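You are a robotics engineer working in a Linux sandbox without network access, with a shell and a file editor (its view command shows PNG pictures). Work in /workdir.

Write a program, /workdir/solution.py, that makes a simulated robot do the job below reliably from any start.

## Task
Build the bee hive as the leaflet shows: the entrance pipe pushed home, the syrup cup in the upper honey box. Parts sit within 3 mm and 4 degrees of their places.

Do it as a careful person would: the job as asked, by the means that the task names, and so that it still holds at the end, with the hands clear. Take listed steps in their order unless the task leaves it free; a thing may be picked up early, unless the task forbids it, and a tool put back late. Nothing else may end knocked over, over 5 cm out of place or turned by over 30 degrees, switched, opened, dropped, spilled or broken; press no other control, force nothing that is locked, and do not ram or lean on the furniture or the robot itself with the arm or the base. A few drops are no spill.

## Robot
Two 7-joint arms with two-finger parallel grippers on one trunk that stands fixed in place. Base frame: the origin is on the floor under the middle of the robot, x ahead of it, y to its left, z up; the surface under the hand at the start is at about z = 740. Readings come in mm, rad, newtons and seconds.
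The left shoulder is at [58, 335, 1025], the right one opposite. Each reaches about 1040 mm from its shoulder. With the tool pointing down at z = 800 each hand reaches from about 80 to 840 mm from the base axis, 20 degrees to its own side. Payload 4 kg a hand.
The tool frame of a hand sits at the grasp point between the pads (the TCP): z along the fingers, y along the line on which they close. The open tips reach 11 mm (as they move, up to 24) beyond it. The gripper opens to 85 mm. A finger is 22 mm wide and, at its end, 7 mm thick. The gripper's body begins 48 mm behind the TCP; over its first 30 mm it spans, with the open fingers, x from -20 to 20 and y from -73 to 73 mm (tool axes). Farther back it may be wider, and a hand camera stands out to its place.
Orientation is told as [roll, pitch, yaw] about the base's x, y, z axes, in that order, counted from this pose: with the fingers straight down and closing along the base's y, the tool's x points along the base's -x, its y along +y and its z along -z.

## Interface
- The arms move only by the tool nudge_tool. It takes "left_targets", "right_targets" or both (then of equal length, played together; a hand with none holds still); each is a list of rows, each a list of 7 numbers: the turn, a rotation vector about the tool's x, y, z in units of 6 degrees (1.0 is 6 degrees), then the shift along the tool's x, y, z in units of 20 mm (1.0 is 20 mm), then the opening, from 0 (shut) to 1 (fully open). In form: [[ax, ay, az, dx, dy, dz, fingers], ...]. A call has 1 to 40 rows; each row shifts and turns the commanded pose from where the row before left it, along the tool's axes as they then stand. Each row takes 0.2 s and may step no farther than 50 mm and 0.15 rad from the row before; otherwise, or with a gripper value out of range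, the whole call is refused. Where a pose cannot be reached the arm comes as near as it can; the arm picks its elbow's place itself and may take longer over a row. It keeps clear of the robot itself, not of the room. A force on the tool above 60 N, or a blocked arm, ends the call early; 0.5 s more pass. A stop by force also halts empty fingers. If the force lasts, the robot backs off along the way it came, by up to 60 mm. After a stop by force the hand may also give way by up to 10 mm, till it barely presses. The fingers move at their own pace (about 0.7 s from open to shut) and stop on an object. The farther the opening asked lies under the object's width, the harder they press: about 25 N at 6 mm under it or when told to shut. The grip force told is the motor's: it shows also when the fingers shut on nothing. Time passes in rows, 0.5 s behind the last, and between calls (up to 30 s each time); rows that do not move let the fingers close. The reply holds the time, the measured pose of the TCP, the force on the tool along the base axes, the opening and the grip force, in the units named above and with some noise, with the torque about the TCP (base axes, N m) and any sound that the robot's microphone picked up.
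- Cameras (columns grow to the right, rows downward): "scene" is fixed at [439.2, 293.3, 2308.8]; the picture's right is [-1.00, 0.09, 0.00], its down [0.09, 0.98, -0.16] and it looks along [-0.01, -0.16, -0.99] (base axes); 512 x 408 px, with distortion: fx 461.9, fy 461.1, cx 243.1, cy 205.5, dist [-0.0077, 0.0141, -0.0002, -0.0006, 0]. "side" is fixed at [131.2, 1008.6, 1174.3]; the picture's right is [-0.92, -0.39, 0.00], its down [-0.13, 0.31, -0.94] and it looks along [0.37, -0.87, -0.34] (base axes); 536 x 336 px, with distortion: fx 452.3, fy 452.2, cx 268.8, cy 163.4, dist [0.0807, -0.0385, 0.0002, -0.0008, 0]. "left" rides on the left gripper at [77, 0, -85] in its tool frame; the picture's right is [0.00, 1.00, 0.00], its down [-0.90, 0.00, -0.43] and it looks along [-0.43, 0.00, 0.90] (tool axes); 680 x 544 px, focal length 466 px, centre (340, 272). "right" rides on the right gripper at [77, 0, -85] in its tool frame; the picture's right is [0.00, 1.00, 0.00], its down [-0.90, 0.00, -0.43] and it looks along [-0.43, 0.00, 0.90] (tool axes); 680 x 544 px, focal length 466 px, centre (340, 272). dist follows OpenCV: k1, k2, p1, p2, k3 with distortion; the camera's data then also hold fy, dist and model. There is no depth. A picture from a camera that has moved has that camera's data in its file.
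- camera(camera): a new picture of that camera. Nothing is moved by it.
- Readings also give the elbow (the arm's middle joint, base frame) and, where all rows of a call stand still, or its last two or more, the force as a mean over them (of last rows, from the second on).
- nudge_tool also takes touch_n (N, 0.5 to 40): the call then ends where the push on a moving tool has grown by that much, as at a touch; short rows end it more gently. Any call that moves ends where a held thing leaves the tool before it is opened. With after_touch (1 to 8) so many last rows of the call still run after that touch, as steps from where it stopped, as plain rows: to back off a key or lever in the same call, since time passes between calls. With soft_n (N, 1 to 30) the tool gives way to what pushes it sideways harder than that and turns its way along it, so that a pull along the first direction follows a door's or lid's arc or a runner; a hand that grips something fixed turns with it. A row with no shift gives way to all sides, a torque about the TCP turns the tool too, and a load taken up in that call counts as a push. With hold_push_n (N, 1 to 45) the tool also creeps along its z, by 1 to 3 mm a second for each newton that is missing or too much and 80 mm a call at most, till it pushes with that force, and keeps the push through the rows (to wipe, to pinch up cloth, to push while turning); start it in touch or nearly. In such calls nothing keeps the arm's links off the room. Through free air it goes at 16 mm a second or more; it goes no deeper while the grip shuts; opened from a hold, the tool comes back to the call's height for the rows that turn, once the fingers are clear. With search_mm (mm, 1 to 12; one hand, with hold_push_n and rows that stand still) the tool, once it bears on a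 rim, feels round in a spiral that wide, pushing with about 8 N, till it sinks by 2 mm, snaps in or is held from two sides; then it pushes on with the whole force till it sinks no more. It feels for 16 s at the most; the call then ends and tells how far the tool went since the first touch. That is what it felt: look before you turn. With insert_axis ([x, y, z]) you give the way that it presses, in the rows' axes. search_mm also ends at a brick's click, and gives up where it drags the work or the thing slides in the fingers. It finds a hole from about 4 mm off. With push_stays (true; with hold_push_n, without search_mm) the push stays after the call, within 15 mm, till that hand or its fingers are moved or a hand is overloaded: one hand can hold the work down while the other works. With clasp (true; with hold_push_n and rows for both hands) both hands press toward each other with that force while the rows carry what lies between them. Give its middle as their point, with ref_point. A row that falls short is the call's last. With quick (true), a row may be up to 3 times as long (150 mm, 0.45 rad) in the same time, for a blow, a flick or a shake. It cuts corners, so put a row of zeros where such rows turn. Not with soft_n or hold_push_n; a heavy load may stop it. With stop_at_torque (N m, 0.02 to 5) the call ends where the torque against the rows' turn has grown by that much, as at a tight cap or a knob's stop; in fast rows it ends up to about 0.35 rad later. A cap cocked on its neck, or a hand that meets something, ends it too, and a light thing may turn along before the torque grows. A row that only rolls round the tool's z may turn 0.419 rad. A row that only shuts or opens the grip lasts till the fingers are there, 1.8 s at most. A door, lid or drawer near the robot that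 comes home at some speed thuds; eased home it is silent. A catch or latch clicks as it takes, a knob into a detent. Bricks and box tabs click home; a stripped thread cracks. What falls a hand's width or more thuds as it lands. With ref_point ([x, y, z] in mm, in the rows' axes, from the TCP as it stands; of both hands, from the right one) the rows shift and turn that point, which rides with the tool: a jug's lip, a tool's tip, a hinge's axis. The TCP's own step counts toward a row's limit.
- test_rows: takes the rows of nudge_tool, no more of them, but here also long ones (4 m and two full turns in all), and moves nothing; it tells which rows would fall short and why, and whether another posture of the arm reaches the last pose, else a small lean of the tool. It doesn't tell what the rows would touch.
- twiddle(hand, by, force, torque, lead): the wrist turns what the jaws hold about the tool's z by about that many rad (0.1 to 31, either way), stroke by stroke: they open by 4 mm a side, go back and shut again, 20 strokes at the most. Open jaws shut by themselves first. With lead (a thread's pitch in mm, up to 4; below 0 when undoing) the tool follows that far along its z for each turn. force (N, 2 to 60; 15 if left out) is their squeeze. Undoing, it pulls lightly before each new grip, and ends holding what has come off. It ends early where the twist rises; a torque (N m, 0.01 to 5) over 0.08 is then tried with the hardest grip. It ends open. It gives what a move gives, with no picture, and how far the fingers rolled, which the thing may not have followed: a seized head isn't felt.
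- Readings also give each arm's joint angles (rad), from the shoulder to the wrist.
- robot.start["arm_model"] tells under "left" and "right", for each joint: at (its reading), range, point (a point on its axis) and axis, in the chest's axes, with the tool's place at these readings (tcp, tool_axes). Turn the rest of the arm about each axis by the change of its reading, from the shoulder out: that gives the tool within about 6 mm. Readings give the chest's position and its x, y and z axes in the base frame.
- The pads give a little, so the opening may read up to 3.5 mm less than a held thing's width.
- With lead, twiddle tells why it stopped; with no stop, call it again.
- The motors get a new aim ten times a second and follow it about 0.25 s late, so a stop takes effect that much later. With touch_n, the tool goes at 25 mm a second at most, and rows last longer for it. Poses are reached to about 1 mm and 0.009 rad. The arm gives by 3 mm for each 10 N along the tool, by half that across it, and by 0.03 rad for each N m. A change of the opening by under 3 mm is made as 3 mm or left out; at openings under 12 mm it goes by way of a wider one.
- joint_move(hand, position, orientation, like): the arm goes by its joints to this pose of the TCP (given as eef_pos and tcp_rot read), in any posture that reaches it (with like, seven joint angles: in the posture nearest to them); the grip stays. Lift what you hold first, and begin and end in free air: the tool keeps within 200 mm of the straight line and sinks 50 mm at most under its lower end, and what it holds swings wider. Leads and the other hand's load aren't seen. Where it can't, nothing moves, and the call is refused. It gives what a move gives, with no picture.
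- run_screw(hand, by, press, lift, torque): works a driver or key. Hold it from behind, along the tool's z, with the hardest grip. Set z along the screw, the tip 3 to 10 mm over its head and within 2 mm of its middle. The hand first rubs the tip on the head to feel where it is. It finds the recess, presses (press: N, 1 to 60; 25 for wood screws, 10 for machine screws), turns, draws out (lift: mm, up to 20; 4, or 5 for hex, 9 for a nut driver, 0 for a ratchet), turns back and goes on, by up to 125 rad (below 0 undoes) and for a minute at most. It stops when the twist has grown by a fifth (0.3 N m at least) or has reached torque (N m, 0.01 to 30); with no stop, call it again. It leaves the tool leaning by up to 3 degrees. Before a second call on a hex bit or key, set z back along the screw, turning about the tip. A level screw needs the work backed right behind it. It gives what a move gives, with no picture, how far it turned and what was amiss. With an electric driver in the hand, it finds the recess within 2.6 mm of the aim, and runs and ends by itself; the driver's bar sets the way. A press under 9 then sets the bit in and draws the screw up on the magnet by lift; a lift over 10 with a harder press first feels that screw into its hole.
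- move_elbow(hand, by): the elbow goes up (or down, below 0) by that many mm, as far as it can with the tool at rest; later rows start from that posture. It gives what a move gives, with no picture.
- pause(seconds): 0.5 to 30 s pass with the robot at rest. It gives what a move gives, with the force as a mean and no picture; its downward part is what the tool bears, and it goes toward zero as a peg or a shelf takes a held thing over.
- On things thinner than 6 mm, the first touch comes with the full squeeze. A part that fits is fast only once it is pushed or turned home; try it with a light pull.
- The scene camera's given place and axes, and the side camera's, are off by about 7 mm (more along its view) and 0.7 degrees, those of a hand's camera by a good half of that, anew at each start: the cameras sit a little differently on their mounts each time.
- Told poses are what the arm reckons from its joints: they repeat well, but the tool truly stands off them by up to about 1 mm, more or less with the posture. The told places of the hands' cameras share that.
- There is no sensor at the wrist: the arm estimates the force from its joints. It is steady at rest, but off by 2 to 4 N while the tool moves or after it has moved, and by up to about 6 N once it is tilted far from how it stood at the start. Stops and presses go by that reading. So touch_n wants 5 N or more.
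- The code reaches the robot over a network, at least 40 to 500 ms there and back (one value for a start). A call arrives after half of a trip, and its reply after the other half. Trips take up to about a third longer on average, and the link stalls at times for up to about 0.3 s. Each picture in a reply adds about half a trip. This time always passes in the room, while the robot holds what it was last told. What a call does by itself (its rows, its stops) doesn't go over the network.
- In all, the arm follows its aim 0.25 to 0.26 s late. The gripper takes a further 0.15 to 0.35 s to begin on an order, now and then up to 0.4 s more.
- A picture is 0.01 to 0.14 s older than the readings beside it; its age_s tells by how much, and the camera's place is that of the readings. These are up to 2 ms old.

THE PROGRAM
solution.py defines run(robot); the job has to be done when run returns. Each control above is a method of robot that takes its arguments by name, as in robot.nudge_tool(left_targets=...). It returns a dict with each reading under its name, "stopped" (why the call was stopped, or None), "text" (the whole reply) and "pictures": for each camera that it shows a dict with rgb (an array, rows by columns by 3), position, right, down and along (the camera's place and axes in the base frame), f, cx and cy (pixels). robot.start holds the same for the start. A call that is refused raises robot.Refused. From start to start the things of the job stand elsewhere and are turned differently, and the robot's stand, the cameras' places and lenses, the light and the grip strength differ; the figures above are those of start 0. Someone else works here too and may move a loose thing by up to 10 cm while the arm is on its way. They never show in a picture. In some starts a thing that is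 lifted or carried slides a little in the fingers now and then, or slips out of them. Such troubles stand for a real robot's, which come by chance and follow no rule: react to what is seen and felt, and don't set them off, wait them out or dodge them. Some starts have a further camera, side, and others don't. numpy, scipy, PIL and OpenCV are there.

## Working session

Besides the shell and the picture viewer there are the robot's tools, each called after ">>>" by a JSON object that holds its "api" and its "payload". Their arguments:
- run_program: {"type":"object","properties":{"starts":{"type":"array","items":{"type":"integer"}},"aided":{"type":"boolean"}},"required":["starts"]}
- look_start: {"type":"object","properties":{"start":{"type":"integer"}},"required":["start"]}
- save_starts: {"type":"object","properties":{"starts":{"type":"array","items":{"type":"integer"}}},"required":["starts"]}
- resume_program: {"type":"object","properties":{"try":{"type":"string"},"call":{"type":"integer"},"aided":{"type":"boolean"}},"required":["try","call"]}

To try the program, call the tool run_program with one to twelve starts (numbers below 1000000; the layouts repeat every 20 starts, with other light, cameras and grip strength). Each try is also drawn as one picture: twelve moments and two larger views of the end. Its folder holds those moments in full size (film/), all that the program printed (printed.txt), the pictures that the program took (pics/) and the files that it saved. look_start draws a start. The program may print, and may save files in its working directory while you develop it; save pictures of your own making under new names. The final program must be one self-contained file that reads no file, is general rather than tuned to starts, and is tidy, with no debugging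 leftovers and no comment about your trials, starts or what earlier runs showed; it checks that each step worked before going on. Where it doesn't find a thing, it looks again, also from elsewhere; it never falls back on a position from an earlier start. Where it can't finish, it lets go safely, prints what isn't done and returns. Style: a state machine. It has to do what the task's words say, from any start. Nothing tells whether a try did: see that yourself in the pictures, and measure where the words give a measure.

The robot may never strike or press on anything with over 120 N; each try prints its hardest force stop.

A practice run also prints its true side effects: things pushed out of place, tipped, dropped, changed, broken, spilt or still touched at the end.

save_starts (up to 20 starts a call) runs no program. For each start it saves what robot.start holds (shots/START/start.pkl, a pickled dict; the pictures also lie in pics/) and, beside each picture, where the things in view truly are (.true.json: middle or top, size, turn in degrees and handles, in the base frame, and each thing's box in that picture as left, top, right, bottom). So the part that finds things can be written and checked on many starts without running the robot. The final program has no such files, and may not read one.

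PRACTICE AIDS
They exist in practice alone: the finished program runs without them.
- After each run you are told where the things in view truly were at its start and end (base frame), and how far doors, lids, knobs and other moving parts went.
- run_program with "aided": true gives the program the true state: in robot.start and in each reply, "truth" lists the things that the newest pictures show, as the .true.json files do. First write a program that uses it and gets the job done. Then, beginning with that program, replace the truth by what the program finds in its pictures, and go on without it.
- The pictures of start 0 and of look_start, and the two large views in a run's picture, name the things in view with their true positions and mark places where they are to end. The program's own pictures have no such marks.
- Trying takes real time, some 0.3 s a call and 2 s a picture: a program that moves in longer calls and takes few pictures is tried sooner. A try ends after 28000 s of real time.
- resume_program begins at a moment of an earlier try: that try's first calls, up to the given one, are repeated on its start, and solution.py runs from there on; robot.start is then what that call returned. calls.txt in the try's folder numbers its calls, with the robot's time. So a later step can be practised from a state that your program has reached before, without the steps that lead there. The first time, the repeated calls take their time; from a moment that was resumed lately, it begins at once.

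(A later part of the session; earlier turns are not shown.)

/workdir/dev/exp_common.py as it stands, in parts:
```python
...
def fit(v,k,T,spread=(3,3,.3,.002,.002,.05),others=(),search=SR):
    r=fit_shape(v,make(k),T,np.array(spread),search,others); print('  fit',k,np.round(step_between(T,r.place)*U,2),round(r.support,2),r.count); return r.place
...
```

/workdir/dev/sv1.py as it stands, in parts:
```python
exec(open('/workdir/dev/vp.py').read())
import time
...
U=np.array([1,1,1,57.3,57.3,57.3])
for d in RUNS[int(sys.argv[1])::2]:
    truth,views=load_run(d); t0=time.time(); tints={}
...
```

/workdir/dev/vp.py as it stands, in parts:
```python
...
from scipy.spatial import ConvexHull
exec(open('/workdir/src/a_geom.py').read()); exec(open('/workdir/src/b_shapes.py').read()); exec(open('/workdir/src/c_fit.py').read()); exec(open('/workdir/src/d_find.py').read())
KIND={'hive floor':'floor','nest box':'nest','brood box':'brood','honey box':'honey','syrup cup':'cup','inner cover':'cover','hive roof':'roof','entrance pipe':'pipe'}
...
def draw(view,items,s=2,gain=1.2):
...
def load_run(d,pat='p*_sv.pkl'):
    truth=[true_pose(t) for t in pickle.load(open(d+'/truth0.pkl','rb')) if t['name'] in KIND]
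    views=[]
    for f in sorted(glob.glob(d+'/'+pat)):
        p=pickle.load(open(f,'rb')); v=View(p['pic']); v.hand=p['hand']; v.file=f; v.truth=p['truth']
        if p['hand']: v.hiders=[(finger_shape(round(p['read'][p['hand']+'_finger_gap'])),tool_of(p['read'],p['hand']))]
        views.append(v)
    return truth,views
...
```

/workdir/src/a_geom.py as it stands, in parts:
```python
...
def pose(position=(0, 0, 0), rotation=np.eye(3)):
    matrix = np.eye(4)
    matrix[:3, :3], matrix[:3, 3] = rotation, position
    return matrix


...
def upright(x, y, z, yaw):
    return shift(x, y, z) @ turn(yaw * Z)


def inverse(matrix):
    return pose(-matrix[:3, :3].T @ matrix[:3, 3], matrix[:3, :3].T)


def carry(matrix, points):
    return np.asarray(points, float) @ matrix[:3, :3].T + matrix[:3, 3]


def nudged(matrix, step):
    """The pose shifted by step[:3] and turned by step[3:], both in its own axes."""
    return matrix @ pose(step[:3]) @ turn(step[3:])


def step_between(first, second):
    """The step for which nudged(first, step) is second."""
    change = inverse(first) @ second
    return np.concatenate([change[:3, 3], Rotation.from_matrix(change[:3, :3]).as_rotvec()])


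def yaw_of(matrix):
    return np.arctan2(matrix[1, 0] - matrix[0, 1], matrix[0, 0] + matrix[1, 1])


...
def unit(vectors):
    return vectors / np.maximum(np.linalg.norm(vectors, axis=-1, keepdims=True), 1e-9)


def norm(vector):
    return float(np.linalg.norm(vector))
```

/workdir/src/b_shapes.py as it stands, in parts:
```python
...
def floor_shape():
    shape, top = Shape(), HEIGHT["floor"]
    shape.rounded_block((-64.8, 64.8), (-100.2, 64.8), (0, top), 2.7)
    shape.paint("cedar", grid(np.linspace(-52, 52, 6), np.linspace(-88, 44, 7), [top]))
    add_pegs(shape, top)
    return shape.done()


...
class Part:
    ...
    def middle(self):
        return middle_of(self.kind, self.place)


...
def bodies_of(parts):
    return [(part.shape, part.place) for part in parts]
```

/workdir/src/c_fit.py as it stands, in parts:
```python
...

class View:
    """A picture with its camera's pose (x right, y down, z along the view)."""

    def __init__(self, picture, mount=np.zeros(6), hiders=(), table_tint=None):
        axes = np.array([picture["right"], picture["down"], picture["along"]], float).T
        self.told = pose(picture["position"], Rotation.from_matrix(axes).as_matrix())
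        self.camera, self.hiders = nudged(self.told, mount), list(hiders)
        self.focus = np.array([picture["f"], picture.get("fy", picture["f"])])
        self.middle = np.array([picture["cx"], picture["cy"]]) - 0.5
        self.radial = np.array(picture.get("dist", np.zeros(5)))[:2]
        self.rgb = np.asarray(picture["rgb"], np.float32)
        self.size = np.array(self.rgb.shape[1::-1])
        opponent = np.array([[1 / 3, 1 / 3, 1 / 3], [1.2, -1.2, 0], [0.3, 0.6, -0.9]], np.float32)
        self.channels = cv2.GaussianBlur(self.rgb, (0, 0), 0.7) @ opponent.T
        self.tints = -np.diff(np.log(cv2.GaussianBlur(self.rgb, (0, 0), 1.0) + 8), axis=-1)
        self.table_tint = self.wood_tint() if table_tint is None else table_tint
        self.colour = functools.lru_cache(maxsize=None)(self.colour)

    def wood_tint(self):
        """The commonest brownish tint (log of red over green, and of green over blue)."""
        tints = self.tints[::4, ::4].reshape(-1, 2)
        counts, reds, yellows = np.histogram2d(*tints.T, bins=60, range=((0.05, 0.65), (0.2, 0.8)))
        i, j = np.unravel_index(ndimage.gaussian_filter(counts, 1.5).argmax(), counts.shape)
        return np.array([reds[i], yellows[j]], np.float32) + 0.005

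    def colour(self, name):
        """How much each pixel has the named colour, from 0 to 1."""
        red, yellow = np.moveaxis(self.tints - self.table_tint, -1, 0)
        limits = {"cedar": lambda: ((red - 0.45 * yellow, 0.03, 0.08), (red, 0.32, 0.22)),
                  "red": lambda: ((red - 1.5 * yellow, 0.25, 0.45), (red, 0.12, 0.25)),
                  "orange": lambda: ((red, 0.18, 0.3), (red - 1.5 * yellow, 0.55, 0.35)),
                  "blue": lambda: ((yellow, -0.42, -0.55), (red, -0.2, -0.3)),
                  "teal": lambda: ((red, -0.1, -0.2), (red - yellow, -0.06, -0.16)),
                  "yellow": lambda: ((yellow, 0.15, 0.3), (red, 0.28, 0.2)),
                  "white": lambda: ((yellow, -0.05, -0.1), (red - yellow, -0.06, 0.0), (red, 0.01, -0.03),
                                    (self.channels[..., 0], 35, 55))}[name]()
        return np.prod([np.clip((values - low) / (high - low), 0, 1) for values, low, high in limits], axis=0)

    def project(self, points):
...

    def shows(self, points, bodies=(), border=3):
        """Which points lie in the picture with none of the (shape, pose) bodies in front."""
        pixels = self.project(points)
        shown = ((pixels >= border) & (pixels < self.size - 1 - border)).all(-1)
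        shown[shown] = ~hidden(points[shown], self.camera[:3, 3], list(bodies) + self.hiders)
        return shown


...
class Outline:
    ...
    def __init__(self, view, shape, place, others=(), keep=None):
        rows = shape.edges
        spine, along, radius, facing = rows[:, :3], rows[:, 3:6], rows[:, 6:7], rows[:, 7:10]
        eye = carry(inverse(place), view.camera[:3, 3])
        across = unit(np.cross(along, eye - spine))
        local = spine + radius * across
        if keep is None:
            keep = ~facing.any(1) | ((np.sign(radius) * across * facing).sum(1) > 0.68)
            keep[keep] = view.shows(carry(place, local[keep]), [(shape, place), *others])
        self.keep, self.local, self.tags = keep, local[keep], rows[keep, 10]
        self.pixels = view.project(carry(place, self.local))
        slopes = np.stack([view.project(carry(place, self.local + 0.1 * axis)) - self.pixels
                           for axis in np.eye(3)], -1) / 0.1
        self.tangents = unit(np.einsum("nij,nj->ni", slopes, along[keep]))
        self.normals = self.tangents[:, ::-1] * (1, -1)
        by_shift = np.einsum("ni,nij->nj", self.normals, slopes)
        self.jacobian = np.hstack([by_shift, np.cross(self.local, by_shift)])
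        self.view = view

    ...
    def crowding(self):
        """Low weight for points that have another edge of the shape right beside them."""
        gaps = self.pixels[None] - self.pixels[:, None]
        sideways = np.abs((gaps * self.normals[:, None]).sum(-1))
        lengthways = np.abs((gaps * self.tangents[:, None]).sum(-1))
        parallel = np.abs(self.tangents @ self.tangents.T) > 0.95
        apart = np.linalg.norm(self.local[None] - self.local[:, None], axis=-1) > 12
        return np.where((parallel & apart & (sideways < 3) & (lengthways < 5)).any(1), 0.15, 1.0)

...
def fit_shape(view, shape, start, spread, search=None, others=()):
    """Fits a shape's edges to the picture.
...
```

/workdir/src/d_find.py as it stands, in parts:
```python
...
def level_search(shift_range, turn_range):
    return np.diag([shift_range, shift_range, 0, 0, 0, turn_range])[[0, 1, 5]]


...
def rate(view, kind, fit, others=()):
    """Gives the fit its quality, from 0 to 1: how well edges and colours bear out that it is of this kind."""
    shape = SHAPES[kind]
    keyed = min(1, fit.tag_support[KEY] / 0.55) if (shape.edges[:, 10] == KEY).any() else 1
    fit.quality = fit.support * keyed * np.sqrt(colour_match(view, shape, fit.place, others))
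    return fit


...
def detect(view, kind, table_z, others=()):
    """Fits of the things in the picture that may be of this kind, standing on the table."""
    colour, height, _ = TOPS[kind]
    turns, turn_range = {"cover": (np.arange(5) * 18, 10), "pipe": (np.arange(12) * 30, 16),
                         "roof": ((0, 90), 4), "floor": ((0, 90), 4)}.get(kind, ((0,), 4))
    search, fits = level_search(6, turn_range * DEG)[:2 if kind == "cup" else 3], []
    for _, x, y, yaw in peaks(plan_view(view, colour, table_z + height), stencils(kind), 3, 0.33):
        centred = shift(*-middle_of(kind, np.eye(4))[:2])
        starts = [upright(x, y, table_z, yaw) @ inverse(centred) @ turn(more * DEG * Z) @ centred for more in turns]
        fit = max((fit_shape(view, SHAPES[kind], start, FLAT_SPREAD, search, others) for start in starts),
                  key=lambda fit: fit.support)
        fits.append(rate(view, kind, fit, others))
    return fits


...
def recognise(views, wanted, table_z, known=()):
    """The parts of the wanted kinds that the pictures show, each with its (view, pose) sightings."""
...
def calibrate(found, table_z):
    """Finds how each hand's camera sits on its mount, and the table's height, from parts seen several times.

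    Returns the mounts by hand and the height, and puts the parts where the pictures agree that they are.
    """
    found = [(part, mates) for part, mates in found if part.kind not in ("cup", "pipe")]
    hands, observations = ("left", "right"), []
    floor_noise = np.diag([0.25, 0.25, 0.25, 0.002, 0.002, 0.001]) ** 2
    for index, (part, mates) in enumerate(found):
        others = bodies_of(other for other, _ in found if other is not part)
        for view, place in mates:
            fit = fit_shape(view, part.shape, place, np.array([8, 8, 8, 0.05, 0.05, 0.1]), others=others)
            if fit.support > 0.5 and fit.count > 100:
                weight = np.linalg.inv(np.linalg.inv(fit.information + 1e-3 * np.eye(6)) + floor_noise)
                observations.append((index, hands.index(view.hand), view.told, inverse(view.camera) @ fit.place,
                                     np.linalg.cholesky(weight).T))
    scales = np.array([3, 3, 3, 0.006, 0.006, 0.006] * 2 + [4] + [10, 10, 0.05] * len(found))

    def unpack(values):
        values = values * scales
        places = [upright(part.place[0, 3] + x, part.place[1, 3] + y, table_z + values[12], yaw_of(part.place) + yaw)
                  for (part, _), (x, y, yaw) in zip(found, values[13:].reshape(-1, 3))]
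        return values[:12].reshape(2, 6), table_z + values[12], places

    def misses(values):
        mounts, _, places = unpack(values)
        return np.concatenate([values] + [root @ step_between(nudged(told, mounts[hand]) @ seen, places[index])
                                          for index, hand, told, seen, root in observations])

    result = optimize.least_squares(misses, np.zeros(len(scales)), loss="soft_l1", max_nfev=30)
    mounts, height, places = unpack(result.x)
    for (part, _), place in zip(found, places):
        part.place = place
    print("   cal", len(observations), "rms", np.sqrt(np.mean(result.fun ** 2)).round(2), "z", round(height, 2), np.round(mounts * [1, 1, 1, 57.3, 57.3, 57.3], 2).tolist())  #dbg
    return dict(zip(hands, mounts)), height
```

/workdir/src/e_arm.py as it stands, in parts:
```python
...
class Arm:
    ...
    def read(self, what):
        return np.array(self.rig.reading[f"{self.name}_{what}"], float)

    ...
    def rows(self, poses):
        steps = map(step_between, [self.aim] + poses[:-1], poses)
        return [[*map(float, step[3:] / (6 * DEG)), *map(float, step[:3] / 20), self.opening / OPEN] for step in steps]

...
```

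```bash
cd /workdir && kill -- -$(cat /tmp/bash_jobs.1000/74ad224a9d59/pid); python3 - <<'EOF'
s=open('src/c_fit.py').read()
a=s.index('class View:'); b=s.index('    def wood_tint(')
s=s[:a]+'''class View:
    """A picture with its camera's pose (x right, y down, z along the view)."""

    def __init__(self, picture, hand, mount=np.zeros(6), hiders=(), table_tint=None):
        axes = np.array([picture["right"], picture["down"], picture["along"]], float).T
        self.told = pose(picture["position"], Rotation.from_matrix(axes).as_matrix())
        self.hand, self.camera, self.hiders = hand, nudged(self.told, mount), list(hiders)
        self.focus, self.middle = picture["f"], np.array([picture["cx"], picture["cy"]]) - 0.5
        rgb = np.asarray(picture["rgb"], np.float32)
        self.size = np.array(rgb.shape[1::-1])
        opponent = np.array([[1 / 3, 1 / 3, 1 / 3], [1.2, -1.2, 0], [0.3, 0.6, -0.9]], np.float32)
        self.channels = cv2.GaussianBlur(rgb, (0, 0), 0.7) @ opponent.T
        self.tints = -np.diff(np.log(cv2.GaussianBlur(rgb, (0, 0), 1.0) + 8), axis=-1)
        self.table_tint = self.wood_tint() if table_tint is None else table_tint

'''+s[b:]
a=s.index('    def colour(self'); b=s.index('    def shows(')
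s=s[:a]+'''    def colour(self, name):
        """How much each pixel has the named colour, from 0 to 1."""
        red, yellow = np.moveaxis(self.tints - self.table_tint, -1, 0)
        share = np.float32(1)
        for of_red, of_yellow, none, full in COLOURS[name]:
            share = share * np.clip((of_red * red + of_yellow * yellow - none) / (full - none), 0, 1)
        return share * (self.channels[..., 0] > 45) if name == "white" else share

    def project(self, points):
        local = carry(inverse(self.camera), points)
        return local[..., :2] / np.maximum(local[..., 2:], 1e-3) * self.focus + self.middle

'''+s[b:]
s=s.replace('''class View:''','''# Limits on a colour's tint against the table's: weights of red and of yellow, the sums for "not" and for "fully".
COLOURS = {"cedar": ((1, -0.45, 0.03, 0.08), (1, 0, 0.32, 0.22)),
           "red": ((1, -1.5, 0.25, 0.45), (1, 0, 0.12, 0.25)),
           "orange": ((1, 0, 0.18, 0.3), (1, -1.5, 0.55, 0.35)),
           "blue": ((0, 1, -0.42, -0.55), (1, 0, -0.2, -0.3)),
           "teal": ((1, 0, -0.1, -0.2), (1, -1, -0.06, -0.16)),
           "yellow": ((0, 1, 0.15, 0.3), (1, 0, 0.28, 0.2)),
           "white": ((0, 1, -0.05, -0.1), (1, -1, -0.06, 0.0), (1, 0, 0.01, -0.03))}


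class View:''')
open('src/c_fit.py','w').write(s)
s=open('src/d_find.py').read()
s=s.replace("np.diag([0.25, 0.25, 0.25, 0.002, 0.002, 0.001])","np.diag([0.35, 0.35, 0.35, 0.003, 0.003, 0.0015])")
a=s.index('    scales = np.array([3, 3, 3'); b=s.index('    result = optimize')
s=s[:a]+'''    scales = np.array([3, 3, 6, 0.006, 0.006, 0.006, 0.7, 0.7, 0.7] * 2 + [3] + [10, 10, 0.05] * len(found))

    def unpack(values):
        """Each hand's mount and the offset of its reckoning, the table's height, and the parts' poses."""
        values = values * scales
        places = [upright(part.place[0, 3] + x, part.place[1, 3] + y, table_z + values[18], yaw_of(part.place) + yaw)
                  for (part, _), (x, y, yaw) in zip(found, values[19:].reshape(-1, 3))]
        return *np.hsplit(values[:18].reshape(2, 9), [6]), table_z + values[18], places

    def misses(values):
        mounts, offsets, _, places = unpack(values)
        return np.concatenate([values] + [
            root @ step_between(pose(offsets[hand]) @ nudged(told, mounts[hand]) @ seen, places[index])
            for index, hand, told, seen, root in observations])

'''+s[b:]
s=s.replace("    mounts, height, places = unpack(result.x)","    mounts, _, height, places = unpack(result.x)")
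open('src/d_find.py','w').write(s)
s=open('dev/vp.py').read()
s=s.replace("v=View(p['pic']); v.hand=p['hand'];","v=View(p['pic'],p['hand']); v.rgb=p['pic']['rgb'];")
open('dev/vp.py','w').write(s)
EOF
sed -i 's/RUNS\[int(sys.argv\[1\])::2\]/RUNS[int(sys.argv[1])::2][-4:]/' dev/sv1.py
export OMP_NUM_THREADS=1 OPENBLAS_NUM_THREADS=1; (timeout 400 /usr/bin/env bash -c "python3 dev/sv1.py 0 > /tmp/o0" & timeout 400 python3 dev/sv1.py 1 > /tmp/o1 & sleep 60; ps aux | grep 'sv1' | awk '{print $6}'; wait); cat /tmp/o0 /tmp/o1
```

```text
3128
3228
4204
443288
435508
2660
   cal 32 rms 1.34 z 741.48 [[1.89, 2.68, -5.96, 0.1, -0.1, 0.01], [-1.26, 2.79, 6.57, -0.0, -0.46, 0.07]]
_start7 n=9 t=21,2,2 pipe(2.8) 8.0/-0.8 cover(2.8) 0.5/0.2 cup(2.7) 1.1/0.0 brood(2.6) 0.5/0.3 roof(2.6) 0.9/-0.1 floor(2.0) 0.8/0.3 nest(1.7) 0.5/0.2 honey(1.4) 0.2/0.1 honey(1.2) 0.2/-0.2  leaf [-3. -1.  0.]
      held-out l[0.  0.3 0.3] l[ 0.2  0.2 -0.1] r[0.2 0.2 1. ] r[-0.2  0.1  0.6] r[ 0.1 -0.2  0.8]
   cal 30 rms 2.44 z 740.43 [[0.02, 6.02, 6.02, 0.27, -0.34, 0.01], [1.13, -3.08, 8.74, 0.16, -0.2, 0.03]]
_start9 n=9 t=19,1,2 cup(3.3) 2.1/0.0 roof(2.5) 1.4/-0.4 cover(2.3) 0.3/0.1 honey(2.2) 1.0/-0.2 brood(1.9) 1.3/0.4 pipe(1.9) 6.5/0.0 floor(1.5) 0.7/0.4 nest(1.5) 1.1/0.4 honey(0.4) 2.2/0.5  leaf [-3.  3.  0.]
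      held-out l[-0.3  0.4 -0.8] l[ 0.  -0.4 -0.8] l[-0.3 -0.2 -0.9] r[0.3 0.8 1.1] r[0.  0.3 0.6] r[-0.5  0.1  1.8]
   cal 29 rms 1.9 z 740.33 [[-5.49, -1.73, 6.99, 0.15, -0.07, 0.28], [2.72, -1.3, 1.14, 0.16, -0.25, 0.08]]
start11 n=9 t=19,2,2 cup(3.4) 4.4/0.0 cover(3.0) 0.4/-0.4 roof(2.8) 2.1/-0.3 brood(2.2) 1.6/-0.2 pipe(2.2) 1.0/-0.4 honey(1.6) 0.1/-0.2 floor(1.4) 3.2/-0.0 nest(1.2) 0.2/0.2 honey(0.9) 1.2/-0.3  leaf [ 2. -2.  1.]
      held-out l[ 0.3 -0.3 -0. ] l[ 0.1 -0.9 -0.4] r[0.3 1.5 1.2] r[ 0.   0.8 -0.3] r[-0.3  0.8  1.2]
   cal 30 rms 1.46 z 740.79 [[3.7, -0.6, 2.16, 0.06, 0.22, -0.1], [-4.11, -0.15, 0.8, 0.06, 0.11, 0.47]]
start13 n=9 t=20,1,1 cup(3.1) 7.4/0.0 cover(3.0) 0.4/-0.1 pipe(2.9) 4.6/0.6 roof(2.7) 1.4/0.1 brood(1.9) 0.7/-0.2 honey(1.6) 1.4/-0.4 nest(1.5) 0.3/-0.0 honey(1.1) 1.0/0.4 floor(1.1) 1.2/-0.3  leaf [ 1. -2.  1.]
      held-out l[-0.   0.3  0.2] l[ 0.2 -0.6 -0.3] l[-0.  -0.7 -0.3] r[-0.   0.9  0.8] r[-0.4  0.6  1.1] r[-0.4  0.7  1.5]
   cal 34 rms 1.64 z 739.97 [[0.7, -4.47, -3.61, 0.06, 0.05, -0.28], [-0.89, 3.03, -7.58, 0.1, -0.06, 0.05]]
_start6 n=9 t=21,2,2 roof(2.9) 1.1/0.3 cover(2.3) 1.0/-0.4 cup(2.0) 6.6/0.0 pipe(1.7) 4.6/1.5 nest(1.5) 0.5/0.1 honey(1.5) 1.6/-0.1 honey(1.5) 1.3/0.4 brood(1.4) 0.8/0.3 floor(1.4) 1.1/-0.4  leaf [ 6. -2.  0.]
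      held-out l[-0.2  0.2 -0.8] l[-0.7 -0.  -1.2] l[-1.  -0.4 -1.3] r[-0.7  1.   2. ] r[ 0.8 -0.1  0.7]
   cal 32 rms 1.53 z 740.53 [[-2.59, -1.84, -11.0, 0.14, -0.51, 0.29], [0.89, -1.2, -0.83, -0.24, -0.17, 0.26]]
_start8 n=9 t=19,1,2 cover(3.9) 0.7/-0.2 pipe(3.6) 0.8/0.7 roof(2.7) 0.6/-0.2 cup(2.5) 2.1/0.0 brood(2.2) 0.5/0.3 honey(2.0) 0.7/0.3 nest(1.6) 0.1/-0.3 honey(1.4) 0.3/0.1 floor(1.3) 0.5/-0.3  leaf [1. 0. 0.]
      held-out l[-0.6 -0.4  0.6] l[-0.5 -0.5 -0.7] l[-0.1 -1.1 -0.3] r[-0.1  1.2  1.1] r[0.1 1.  1.4] r[0.5 0.2 1.3]
   cal 31 rms 1.49 z 740.42 [[0.29, -2.41, 7.78, 0.26, -0.06, 0.08], [0.94, 1.84, 8.45, -0.28, 0.18, -0.06]]
start10 n=9 t=19,2,2 cup(3.9) 3.7/0.0 cover(3.0) 1.5/0.1 pipe(2.6) 4.5/-0.1 brood(2.4) 1.8/-0.1 honey(2.1) 1.8/0.1 roof(1.9) 1.5/-0.2 nest(1.5) 1.6/-0.2 floor(1.5) 1.5/-0.4 honey(1.4) 1.2/0.0  leaf [ 1.  8. -1.]
      held-out l[-2.  -0.4 -0.2] l[-0.5 -0.8 -0.7] l[-0.3 -0.4 -0.5] r[ 0.3 -0.1  0. ]
   cal 25 rms 1.29 z 741.17 [[-0.35, -7.59, 2.65, -0.33, 0.18, -0.39], [-2.71, 3.99, -4.09, -0.63, -0.03, 0.14]]
start12 n=9 t=20,1,2 roof(2.5) 0.4/-0.2 cup(2.4) 7.5/0.0 brood(2.3) 1.0/0.0 cover(2.0) 2.2/0.3 honey(1.8) 1.2/0.1 pipe(1.5) 9.0/-0.4 floor(1.4) 0.8/0.3 honey(1.3) 0.6/0.5 nest(1.1) 0.8/0.1  leaf [ 6. -4.  0.]
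      held-out l[-0.2  0.4  0.3] l[-0.1  1.5 -0.1] r[-0.  -0.5  0.2] r[-0.5 -0.4  0.6] r[-0.  -0.6  0.9]
```

```bash
cd /workdir && cat > dev/sv2.py <<'EOF'
exec(open('/workdir/dev/vp.py').read())
U=np.array([1,1,1,57.3,57.3,57.3]); ims=[]
for d in ('runs/010_start9','runs/010_start11'):
    truth,views=load_run(d)
    found=recognise(views,['floor','nest','brood','honey','honey','cover','roof'],740)
    mounts,z=calibrate(found,740)
    for v in views: v.camera=nudged(v.told,mounts[v.hand])
    for p,m in found:
        if p.kind not in ('floor','honey'): continue
        oth=bodies_of(q for q,_ in found if q is not p)
        for v,pl in m:
            f=fit_shape(v,p.shape,p.place,np.array([8,8,8,.05,.05,.1]),level_search(5,.03),oth)
            print(p.kind,v.file[-11:-7],np.round(step_between(p.place,f.place)*U,1),round(f.support,2),f.count)
            if p.kind=='floor' and '11' in d:
                im=draw(v,[(p.shape,f.place,oth)],s=2); c=(v.project(p.middle())*2).astype(int); im=cv2.copyMakeBorder(im,240,240,240,240,0)[c[1]:c[1]+480,c[0]:c[0]+480]; ims.append(im)
cv2.imwrite('/tmp/m.png',np.hstack(ims[:4]))
EOF
python3 dev/sv2.py
```

```text
   cal 30 rms 2.44 z 740.43 [[0.02, 6.02, 6.02, 0.27, -0.34, 0.01], [1.13, -3.08, 8.74, 0.16, -0.2, 0.03]]
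honey p001 [ 0.1  1.7  4.  -0.9  0.  -0. ] 0.77 231
honey p002 [ 0.3  0.7  1.3  0.3 -0.1  0. ] 0.77 338
honey p003 [-0.3 -0.7  2.5 -1.   0.8  0.1] 0.81 292
honey p004 [ 0.6 -0.4  1.7  0.3 -0.6 -0.1] 0.83 339
honey p007 [-0.5 -0.4  3.6 -0.4 -1.1 -0.1] 0.8 217
honey p013 [-0.1 -1.   1.6 -0.3  0.2  0.1] 0.81 335
floor p002 [-7.1  5.  -7.6 -0.5  1.2  0.3] 0.78 106
floor p003 [-0.3  0.1  0.6 -0.2 -0.1 -0.1] 0.85 143
floor p013 [ 2.4  3.  -7.6  0.6 -0.   0.1] 0.79 172
floor p017 [ 1.7  0.1 -5.9 -0.1  0.2 -0. ] 0.75 141
honey p012 [-1.1 -2.4 -0.  -0.   0.1 -0. ] 0.78 367
honey p017 [-1.2 -3.   2.4  0.1  0.4  0.1] 0.82 338
   cal 30 rms 1.97 z 740.32 [[-5.43, -1.74, 7.01, 0.15, -0.08, 0.28], [2.93, -1.2, 1.05, 0.17, -0.27, 0.09]]
floor p003 [ 0.3  0.8 -0.8  0.   0.4 -0. ] 0.8 156
floor p003 [ 0.3  0.8 -0.8  0.   0.4 -0. ] 0.8 156
floor p007 [ 0.4 -0.4 -1.7 -0.7  0.6 -0.2] 0.76 211
floor p012 [-1.7  2.8 -2.6 -0.6  0.8  0.3] 0.82 202
floor p016 [ 0.5  1.7 -0.   0.5  0.3  0. ] 0.68 172
floor p016 [ 0.5  1.7 -0.   0.5  0.3  0. ] 0.68 172
honey p002 [ 0.7  1.5  0.2 -0.1 -0.  -0.1] 0.82 377
honey p003 [ 0.7  1.8  2.9 -0.2 -0.2 -0.1] 0.8 292
honey p004 [ 0.8  1.8  0.5  0.5 -0.4  0.1] 0.8 354
honey p012 [ 0.7  0.3 -0.2  0.1 -0.3  0.1] 0.78 377
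honey p011 [-1.8 -0.4  0.5  0.2 -0.2  0. ] 0.81 355
honey p016 [-2.   0.   2.  -0.1 -0.2  0. ] 0.81 377
```

View /tmp/m.png

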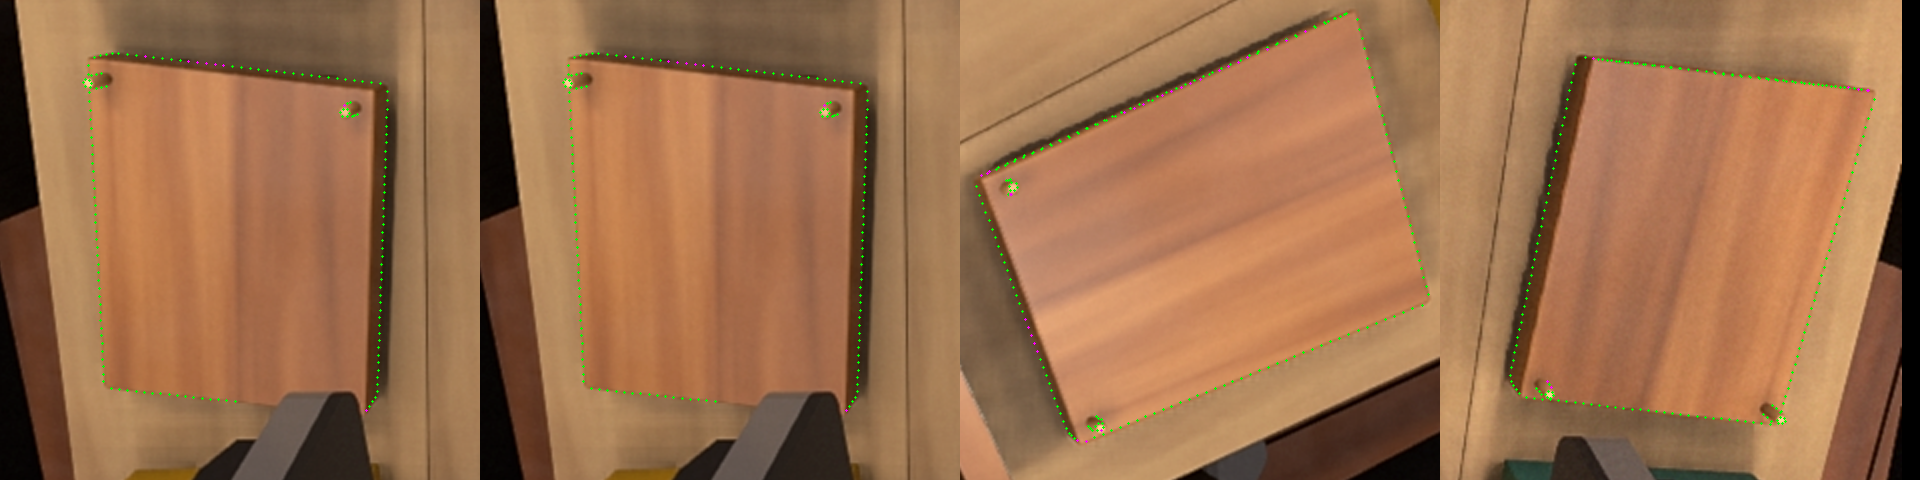

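```bash
cd /workdir && python3 - <<'EOF'
s=open('src/c_fit.py').read()
a=s.index("        across = unit(np.cross(along, eye - spine))"); b=s.index("            keep[keep] = view.shows(")
s=s[:a]+'''        across = unit(np.cross(along, eye - spine))
        crease = (radius[:, 0] > 0) & ((np.cross(across, along) * facing).sum(1) > 0.76)
        local = spine + radius * np.where(crease[:, None], facing, across)
        if keep is None:
            keep = ~facing.any(1) | crease | ((np.sign(radius) * across * facing).sum(1) > 0.68)
'''+s[b:]
s=s.replace("self.keep, self.local, self.tags = keep, local[keep], rows[keep, 10]","self.keep, self.local, self.tags, self.soft = keep, local[keep], rows[keep, 10], crease[keep]")
s=s.replace('''"""Low weight for points that have another edge of the shape right beside them."""''','''"""Low weight for points on a soft crease or with another edge of the shape right beside them."""''')
s=s.replace(".any(1), 0.15, 1.0)",".any(1), 0.15, 1 - 0.6 * self.soft)")
open('src/c_fit.py','w').write(s)
s=open('src/b_shapes.py').read()
s=s.replace('''(0, top), 2.7)
''','''(0, top), 2.7)
    shape.edge_rows = [row for row in shape.edge_rows if row[9] >= 0]       # the lower edges are lost in shadow
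''')
open('src/b_shapes.py','w').write(s)
s=open('src/d_find.py').read()
s=s.replace('''        fits.append(rate(view, kind, fit, others))
''','''        if all(norm((fit.place - other.place)[:3, 3]) > 5 for other in fits):
            fits.append(rate(view, kind, fit, others))
''')
open('src/d_find.py','w').write(s)
EOF
python3 dev/sv2.py | head -40; export OMP_NUM_THREADS=1 OPENBLAS_NUM_THREADS=1; (timeout 400 python3 dev/sv1.py 0 > /tmp/o0 & timeout 400 python3 dev/sv1.py 1 > /tmp/o1 ; wait); cat /tmp/o0 /tmp/o1 | cut -c1-250
```

```text
   cal 31 rms 1.62 z 740.58 [[0.23, 6.33, 6.13, 0.3, -0.37, -0.01], [1.42, -2.51, 8.73, 0.24, -0.23, 0.03]]
honey p001 [ 0.1  1.8  3.7 -0.9  0.  -0. ] 0.77 231
honey p002 [ 0.3  0.8  1.   0.3 -0.1  0. ] 0.77 338
honey p003 [-0.3 -0.5  2.3 -1.   0.8  0.1] 0.81 292
honey p004 [ 0.5 -0.2  1.3  0.3 -0.7 -0.1] 0.83 339
honey p007 [-0.6 -0.1  3.4 -0.4 -1.1 -0.1] 0.8 217
honey p013 [-0.1 -0.8  1.2 -0.4  0.1  0.1] 0.81 335
floor p002 [ 1.7 -0.   1.4 -0.1  0.4  0.1] 0.81 113
floor p003 [ 0.3  0.2  1.1 -0.2  0.1  0.1] 0.84 148
floor p007 [-0.8 -0.3 -1.5 -1.   1.6  0.2] 0.84 123
floor p013 [-0.3  0.3 -0.7 -0.3 -0.3 -0.1] 0.82 176
floor p017 [ 0.6 -0.1 -2.5 -0.9 -1.5 -0.2] 0.82 102
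honey p012 [-1.3 -2.2 -0.2 -0.   0.2 -0. ] 0.78 366
honey p017 [-1.4 -2.8  2.3  0.   0.4  0.1] 0.82 338
   cal 31 rms 0.83 z 740.54 [[-5.49, -1.85, 7.13, 0.13, -0.08, 0.25], [2.73, -1.27, 1.19, 0.17, -0.26, 0.08]]
floor p003 [ 0.1  0.   0.1  0.   0.7 -0. ] 0.85 160
floor p003 [ 0.1  0.   0.1  0.   0.7 -0. ] 0.85 160
floor p007 [ 0.3 -0.4  0.3 -0.4  0.3 -0. ] 0.84 176
floor p012 [-2.1  1.3 -2.5 -0.9  1.1  0.5] 0.83 175
floor p016 [-0.5  0.4 -0.2  0.4  0.6  0.1] 0.81 145
floor p016 [-0.5  0.4 -0.2  0.4  0.6  0.1] 0.81 145
honey p002 [ 0.   0.3 -0.1 -0.1 -0.1 -0.1] 0.82 377
honey p003 [ 0.1  0.6  2.5 -0.1 -0.1 -0.1] 0.8 292
honey p004 [ 0.1  0.5  0.2  0.5 -0.4  0.1] 0.8 354
honey p012 [-0.1 -0.9 -0.5  0.1 -0.3  0.1] 0.78 377
honey p011 [-0.2 -0.2  0.1  0.3 -0.2  0. ] 0.81 356
honey p016 [-0.6  0.1  1.6 -0.1 -0.2  0. ] 0.81 377
   cal 32 rms 1.53 z 741.48 [[2.08, 2.89, -5.82, 0.13, -0.12, -0.0], [-1.05, 2.98, 6.64, 0.01, -0.49, 0.07]]
_start7 n=9 t=22,2,2 cover(2.8) 0.5/0.2 pipe(2.8) 4.1/-0.6 cup(2.7) 1.1/0.0 brood(2.6) 0.5/0.3 roof(2.4) 0.8/-0.1 floor(1.9) 0.8/0.4 nest(1.7) 0.5/0.2 honey(1.4) 0.3/0.1 honey(1.2) 0.2/-0.2  leaf [-3. -1.  0.]
      held-out l[0.1 0.6 0.2] l[ 0.4  0.2 -0.4] r[0.3 0.1 1. ] r[-0.3 -0.1  0.5] r[ 0.1 -0.1  0.8]
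   cal 31 rms 1.62 z 740.58 [[0.23, 6.33, 6.13, 0.3, -0.37, -0.01], [1.42, -2.51, 8.73, 0.24, -0.23, 0.03]]
_start9 n=9 t=21,2,2 cup(3.3) 2.1/0.0 cover(2.3) 0.6/0.1 honey(2.2) 1.3/-0.2 roof(2.0) 1.1/-0.4 brood(1.9) 1.1/0.4 pipe(1.8) 6.4/0.2 floor(1.7) 1.3/0.3 nest(1.5) 1.4/0.4 honey(0.4) 2.0/0.5  leaf [-3.  3.  0.]
      held-out l[-0.4  0.9 -1. ] l[-0.2 -0.2 -1.1] l[-0.2 -0.1 -1.1] r[0.4 0.5 1.1] r[-0.2 -0.   0.3] r[-0.6  0.1  1.8]
   cal 30 rms 0.84 z 740.53 [[-5.48, -1.85, 7.14, 0.13, -0.08, 0.25], [2.82, -1.27, 1.18, 0.17, -0.27, 0.08]]
start11 n=9 t=21,2,2 cup(3.4) 4.4/0.0 cover(3.0) 1.0/-0.4 roof(2.4) 1.6/-0.3 brood(2.2) 1.2/-0.2 pipe(2.0) 1.1/-0.4 floor(1.6) 0.5/0.1 honey(1.6) 0.6/-0.2 nest(1.2) 0.9/0.2 honey(0.9) 0.7/-0.3  leaf [ 2. -2.  1.]
      held-out l[ 0.2  0.4 -0.4] l[-0.  -0.3 -0.7] r[0.3 1.1 1. ] r[-0.   0.5 -0.5] r[-0.4  0.5  1. ]
   cal 30 rms 1.11 z 740.92 [[3.2, -0.48, 2.09, 0.09, 0.28, -0.09], [-4.03, 0.17, 0.67, 0.09, 0.1, 0.48]]
start13 n=9 t=21,2,2 cup(3.1) 7.4/0.0 cover(3.0) 0.4/-0.1 pipe(2.7) 4.5/0.5 roof(2.5) 1.3/0.1 brood(1.9) 0.7/-0.3 honey(1.6) 1.4/-0.4 nest(1.5) 0.3/-0.0 floor(1.2) 1.0/-0.3 honey(1.1) 0.9/0.4  leaf [ 1. -2.  1.]
      held-out l[0.1 0.3 0.1] l[ 0.1 -0.3 -0.4] l[-0.3 -0.7 -0.4] r[0.1 0.8 0.8] r[-0.5  0.4  1.2] r[-0.4  0.7  1.5]
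   cal 34 rms 1.74 z 739.93 [[0.84, -4.43, -3.51, 0.06, 0.03, -0.29], [-1.11, 3.03, -7.55, 0.1, -0.05, 0.04]]
_start6 n=9 t=22,2,2 roof(2.6) 0.9/0.2 cover(2.3) 1.1/-0.4 cup(2.0) 6.6/0.0 pipe(1.8) 4.7/1.5 floor(1.6) 1.2/-0.5 nest(1.5) 0.6/0.1 honey(1.5) 1.5/-0.1 honey(1.5) 1.4/0.4 brood(1.4) 0.7/0.3  leaf [ 6. -2.  0.]
      held-out l[-0.3  0.4 -0.9] l[-0.8  0.1 -1.3] l[-1.  -0.3 -1.3] r[-0.9  0.9  2. ] r[ 0.8 -0.1  0.7]
   cal 32 rms 2.3 z 740.56 [[-2.69, -2.01, -10.95, 0.11, -0.51, 0.26], [0.88, -1.05, -0.91, -0.23, -0.16, 0.26]]
_start8 n=9 t=20,2,3 cover(3.9) 0.7/-0.2 pipe(3.5) 0.6/-0.6 roof(2.6) 0.3/-0.2 cup(2.5) 2.1/0.0 brood(2.2) 0.7/0.3 honey(2.0) 0.8/0.3 floor(1.7) 1.1/-0.3 nest(1.6) 0.2/-0.2 honey(1.4) 0.4/0.1  leaf [1. 0. 0.]
      held-out l[-0.4 -0.4  0.5] l[-0.3 -0.3 -0.8] l[-0.2 -1.  -0.4] r[-0.2  0.9  1.2] r[-0.2  0.8  1.5] r[0.4 0.1 1.3]
   cal 32 rms 1.84 z 740.61 [[0.26, -2.37, 7.68, 0.26, -0.07, 0.09], [0.67, 2.22, 8.08, -0.26, 0.21, -0.04]]
start10 n=9 t=21,2,2 cup(3.9) 3.7/0.0 cover(3.0) 1.5/0.1 pipe(2.4) 4.6/-0.7 brood(2.4) 1.7/-0.1 honey(2.1) 1.7/0.1 roof(1.9) 1.3/-0.3 floor(1.7) 1.3/-0.4 nest(1.5) 1.6/-0.2 honey(1.4) 1.1/0.0  leaf [ 1.  8. -1.]
      held-out l[-2.  -0.4 -0.3] l[-0.5 -0.7 -0.8] l[-0.3 -0.4 -0.5] r[ 0.2 -0.   0. ]
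   cal 27 rms 2.28 z 741.47 [[-0.62, -7.2, 2.1, -0.32, 0.22, -0.33], [-2.61, 4.36, -4.17, -0.59, -0.03, 0.13]]
start12 n=9 t=22,2,2 cup(2.4) 7.5/0.0 brood(2.3) 0.9/0.0 roof(2.0) 0.4/-0.1 cover(2.0) 2.3/0.3 honey(1.8) 1.2/0.1 floor(1.6) 0.8/0.2 pipe(1.5) 9.0/-0.5 honey(1.3) 0.5/0.5 nest(1.1) 0.9/0.1  leaf [ 6. -4.  0.]
      held-out l[-0.2  0.5  0.6] l[-0.1  1.4  0.3] r[ 0.2 -0.5  0.1] r[-0.6 -0.3  0.4] r[ 0.  -0.4  0.8]
```

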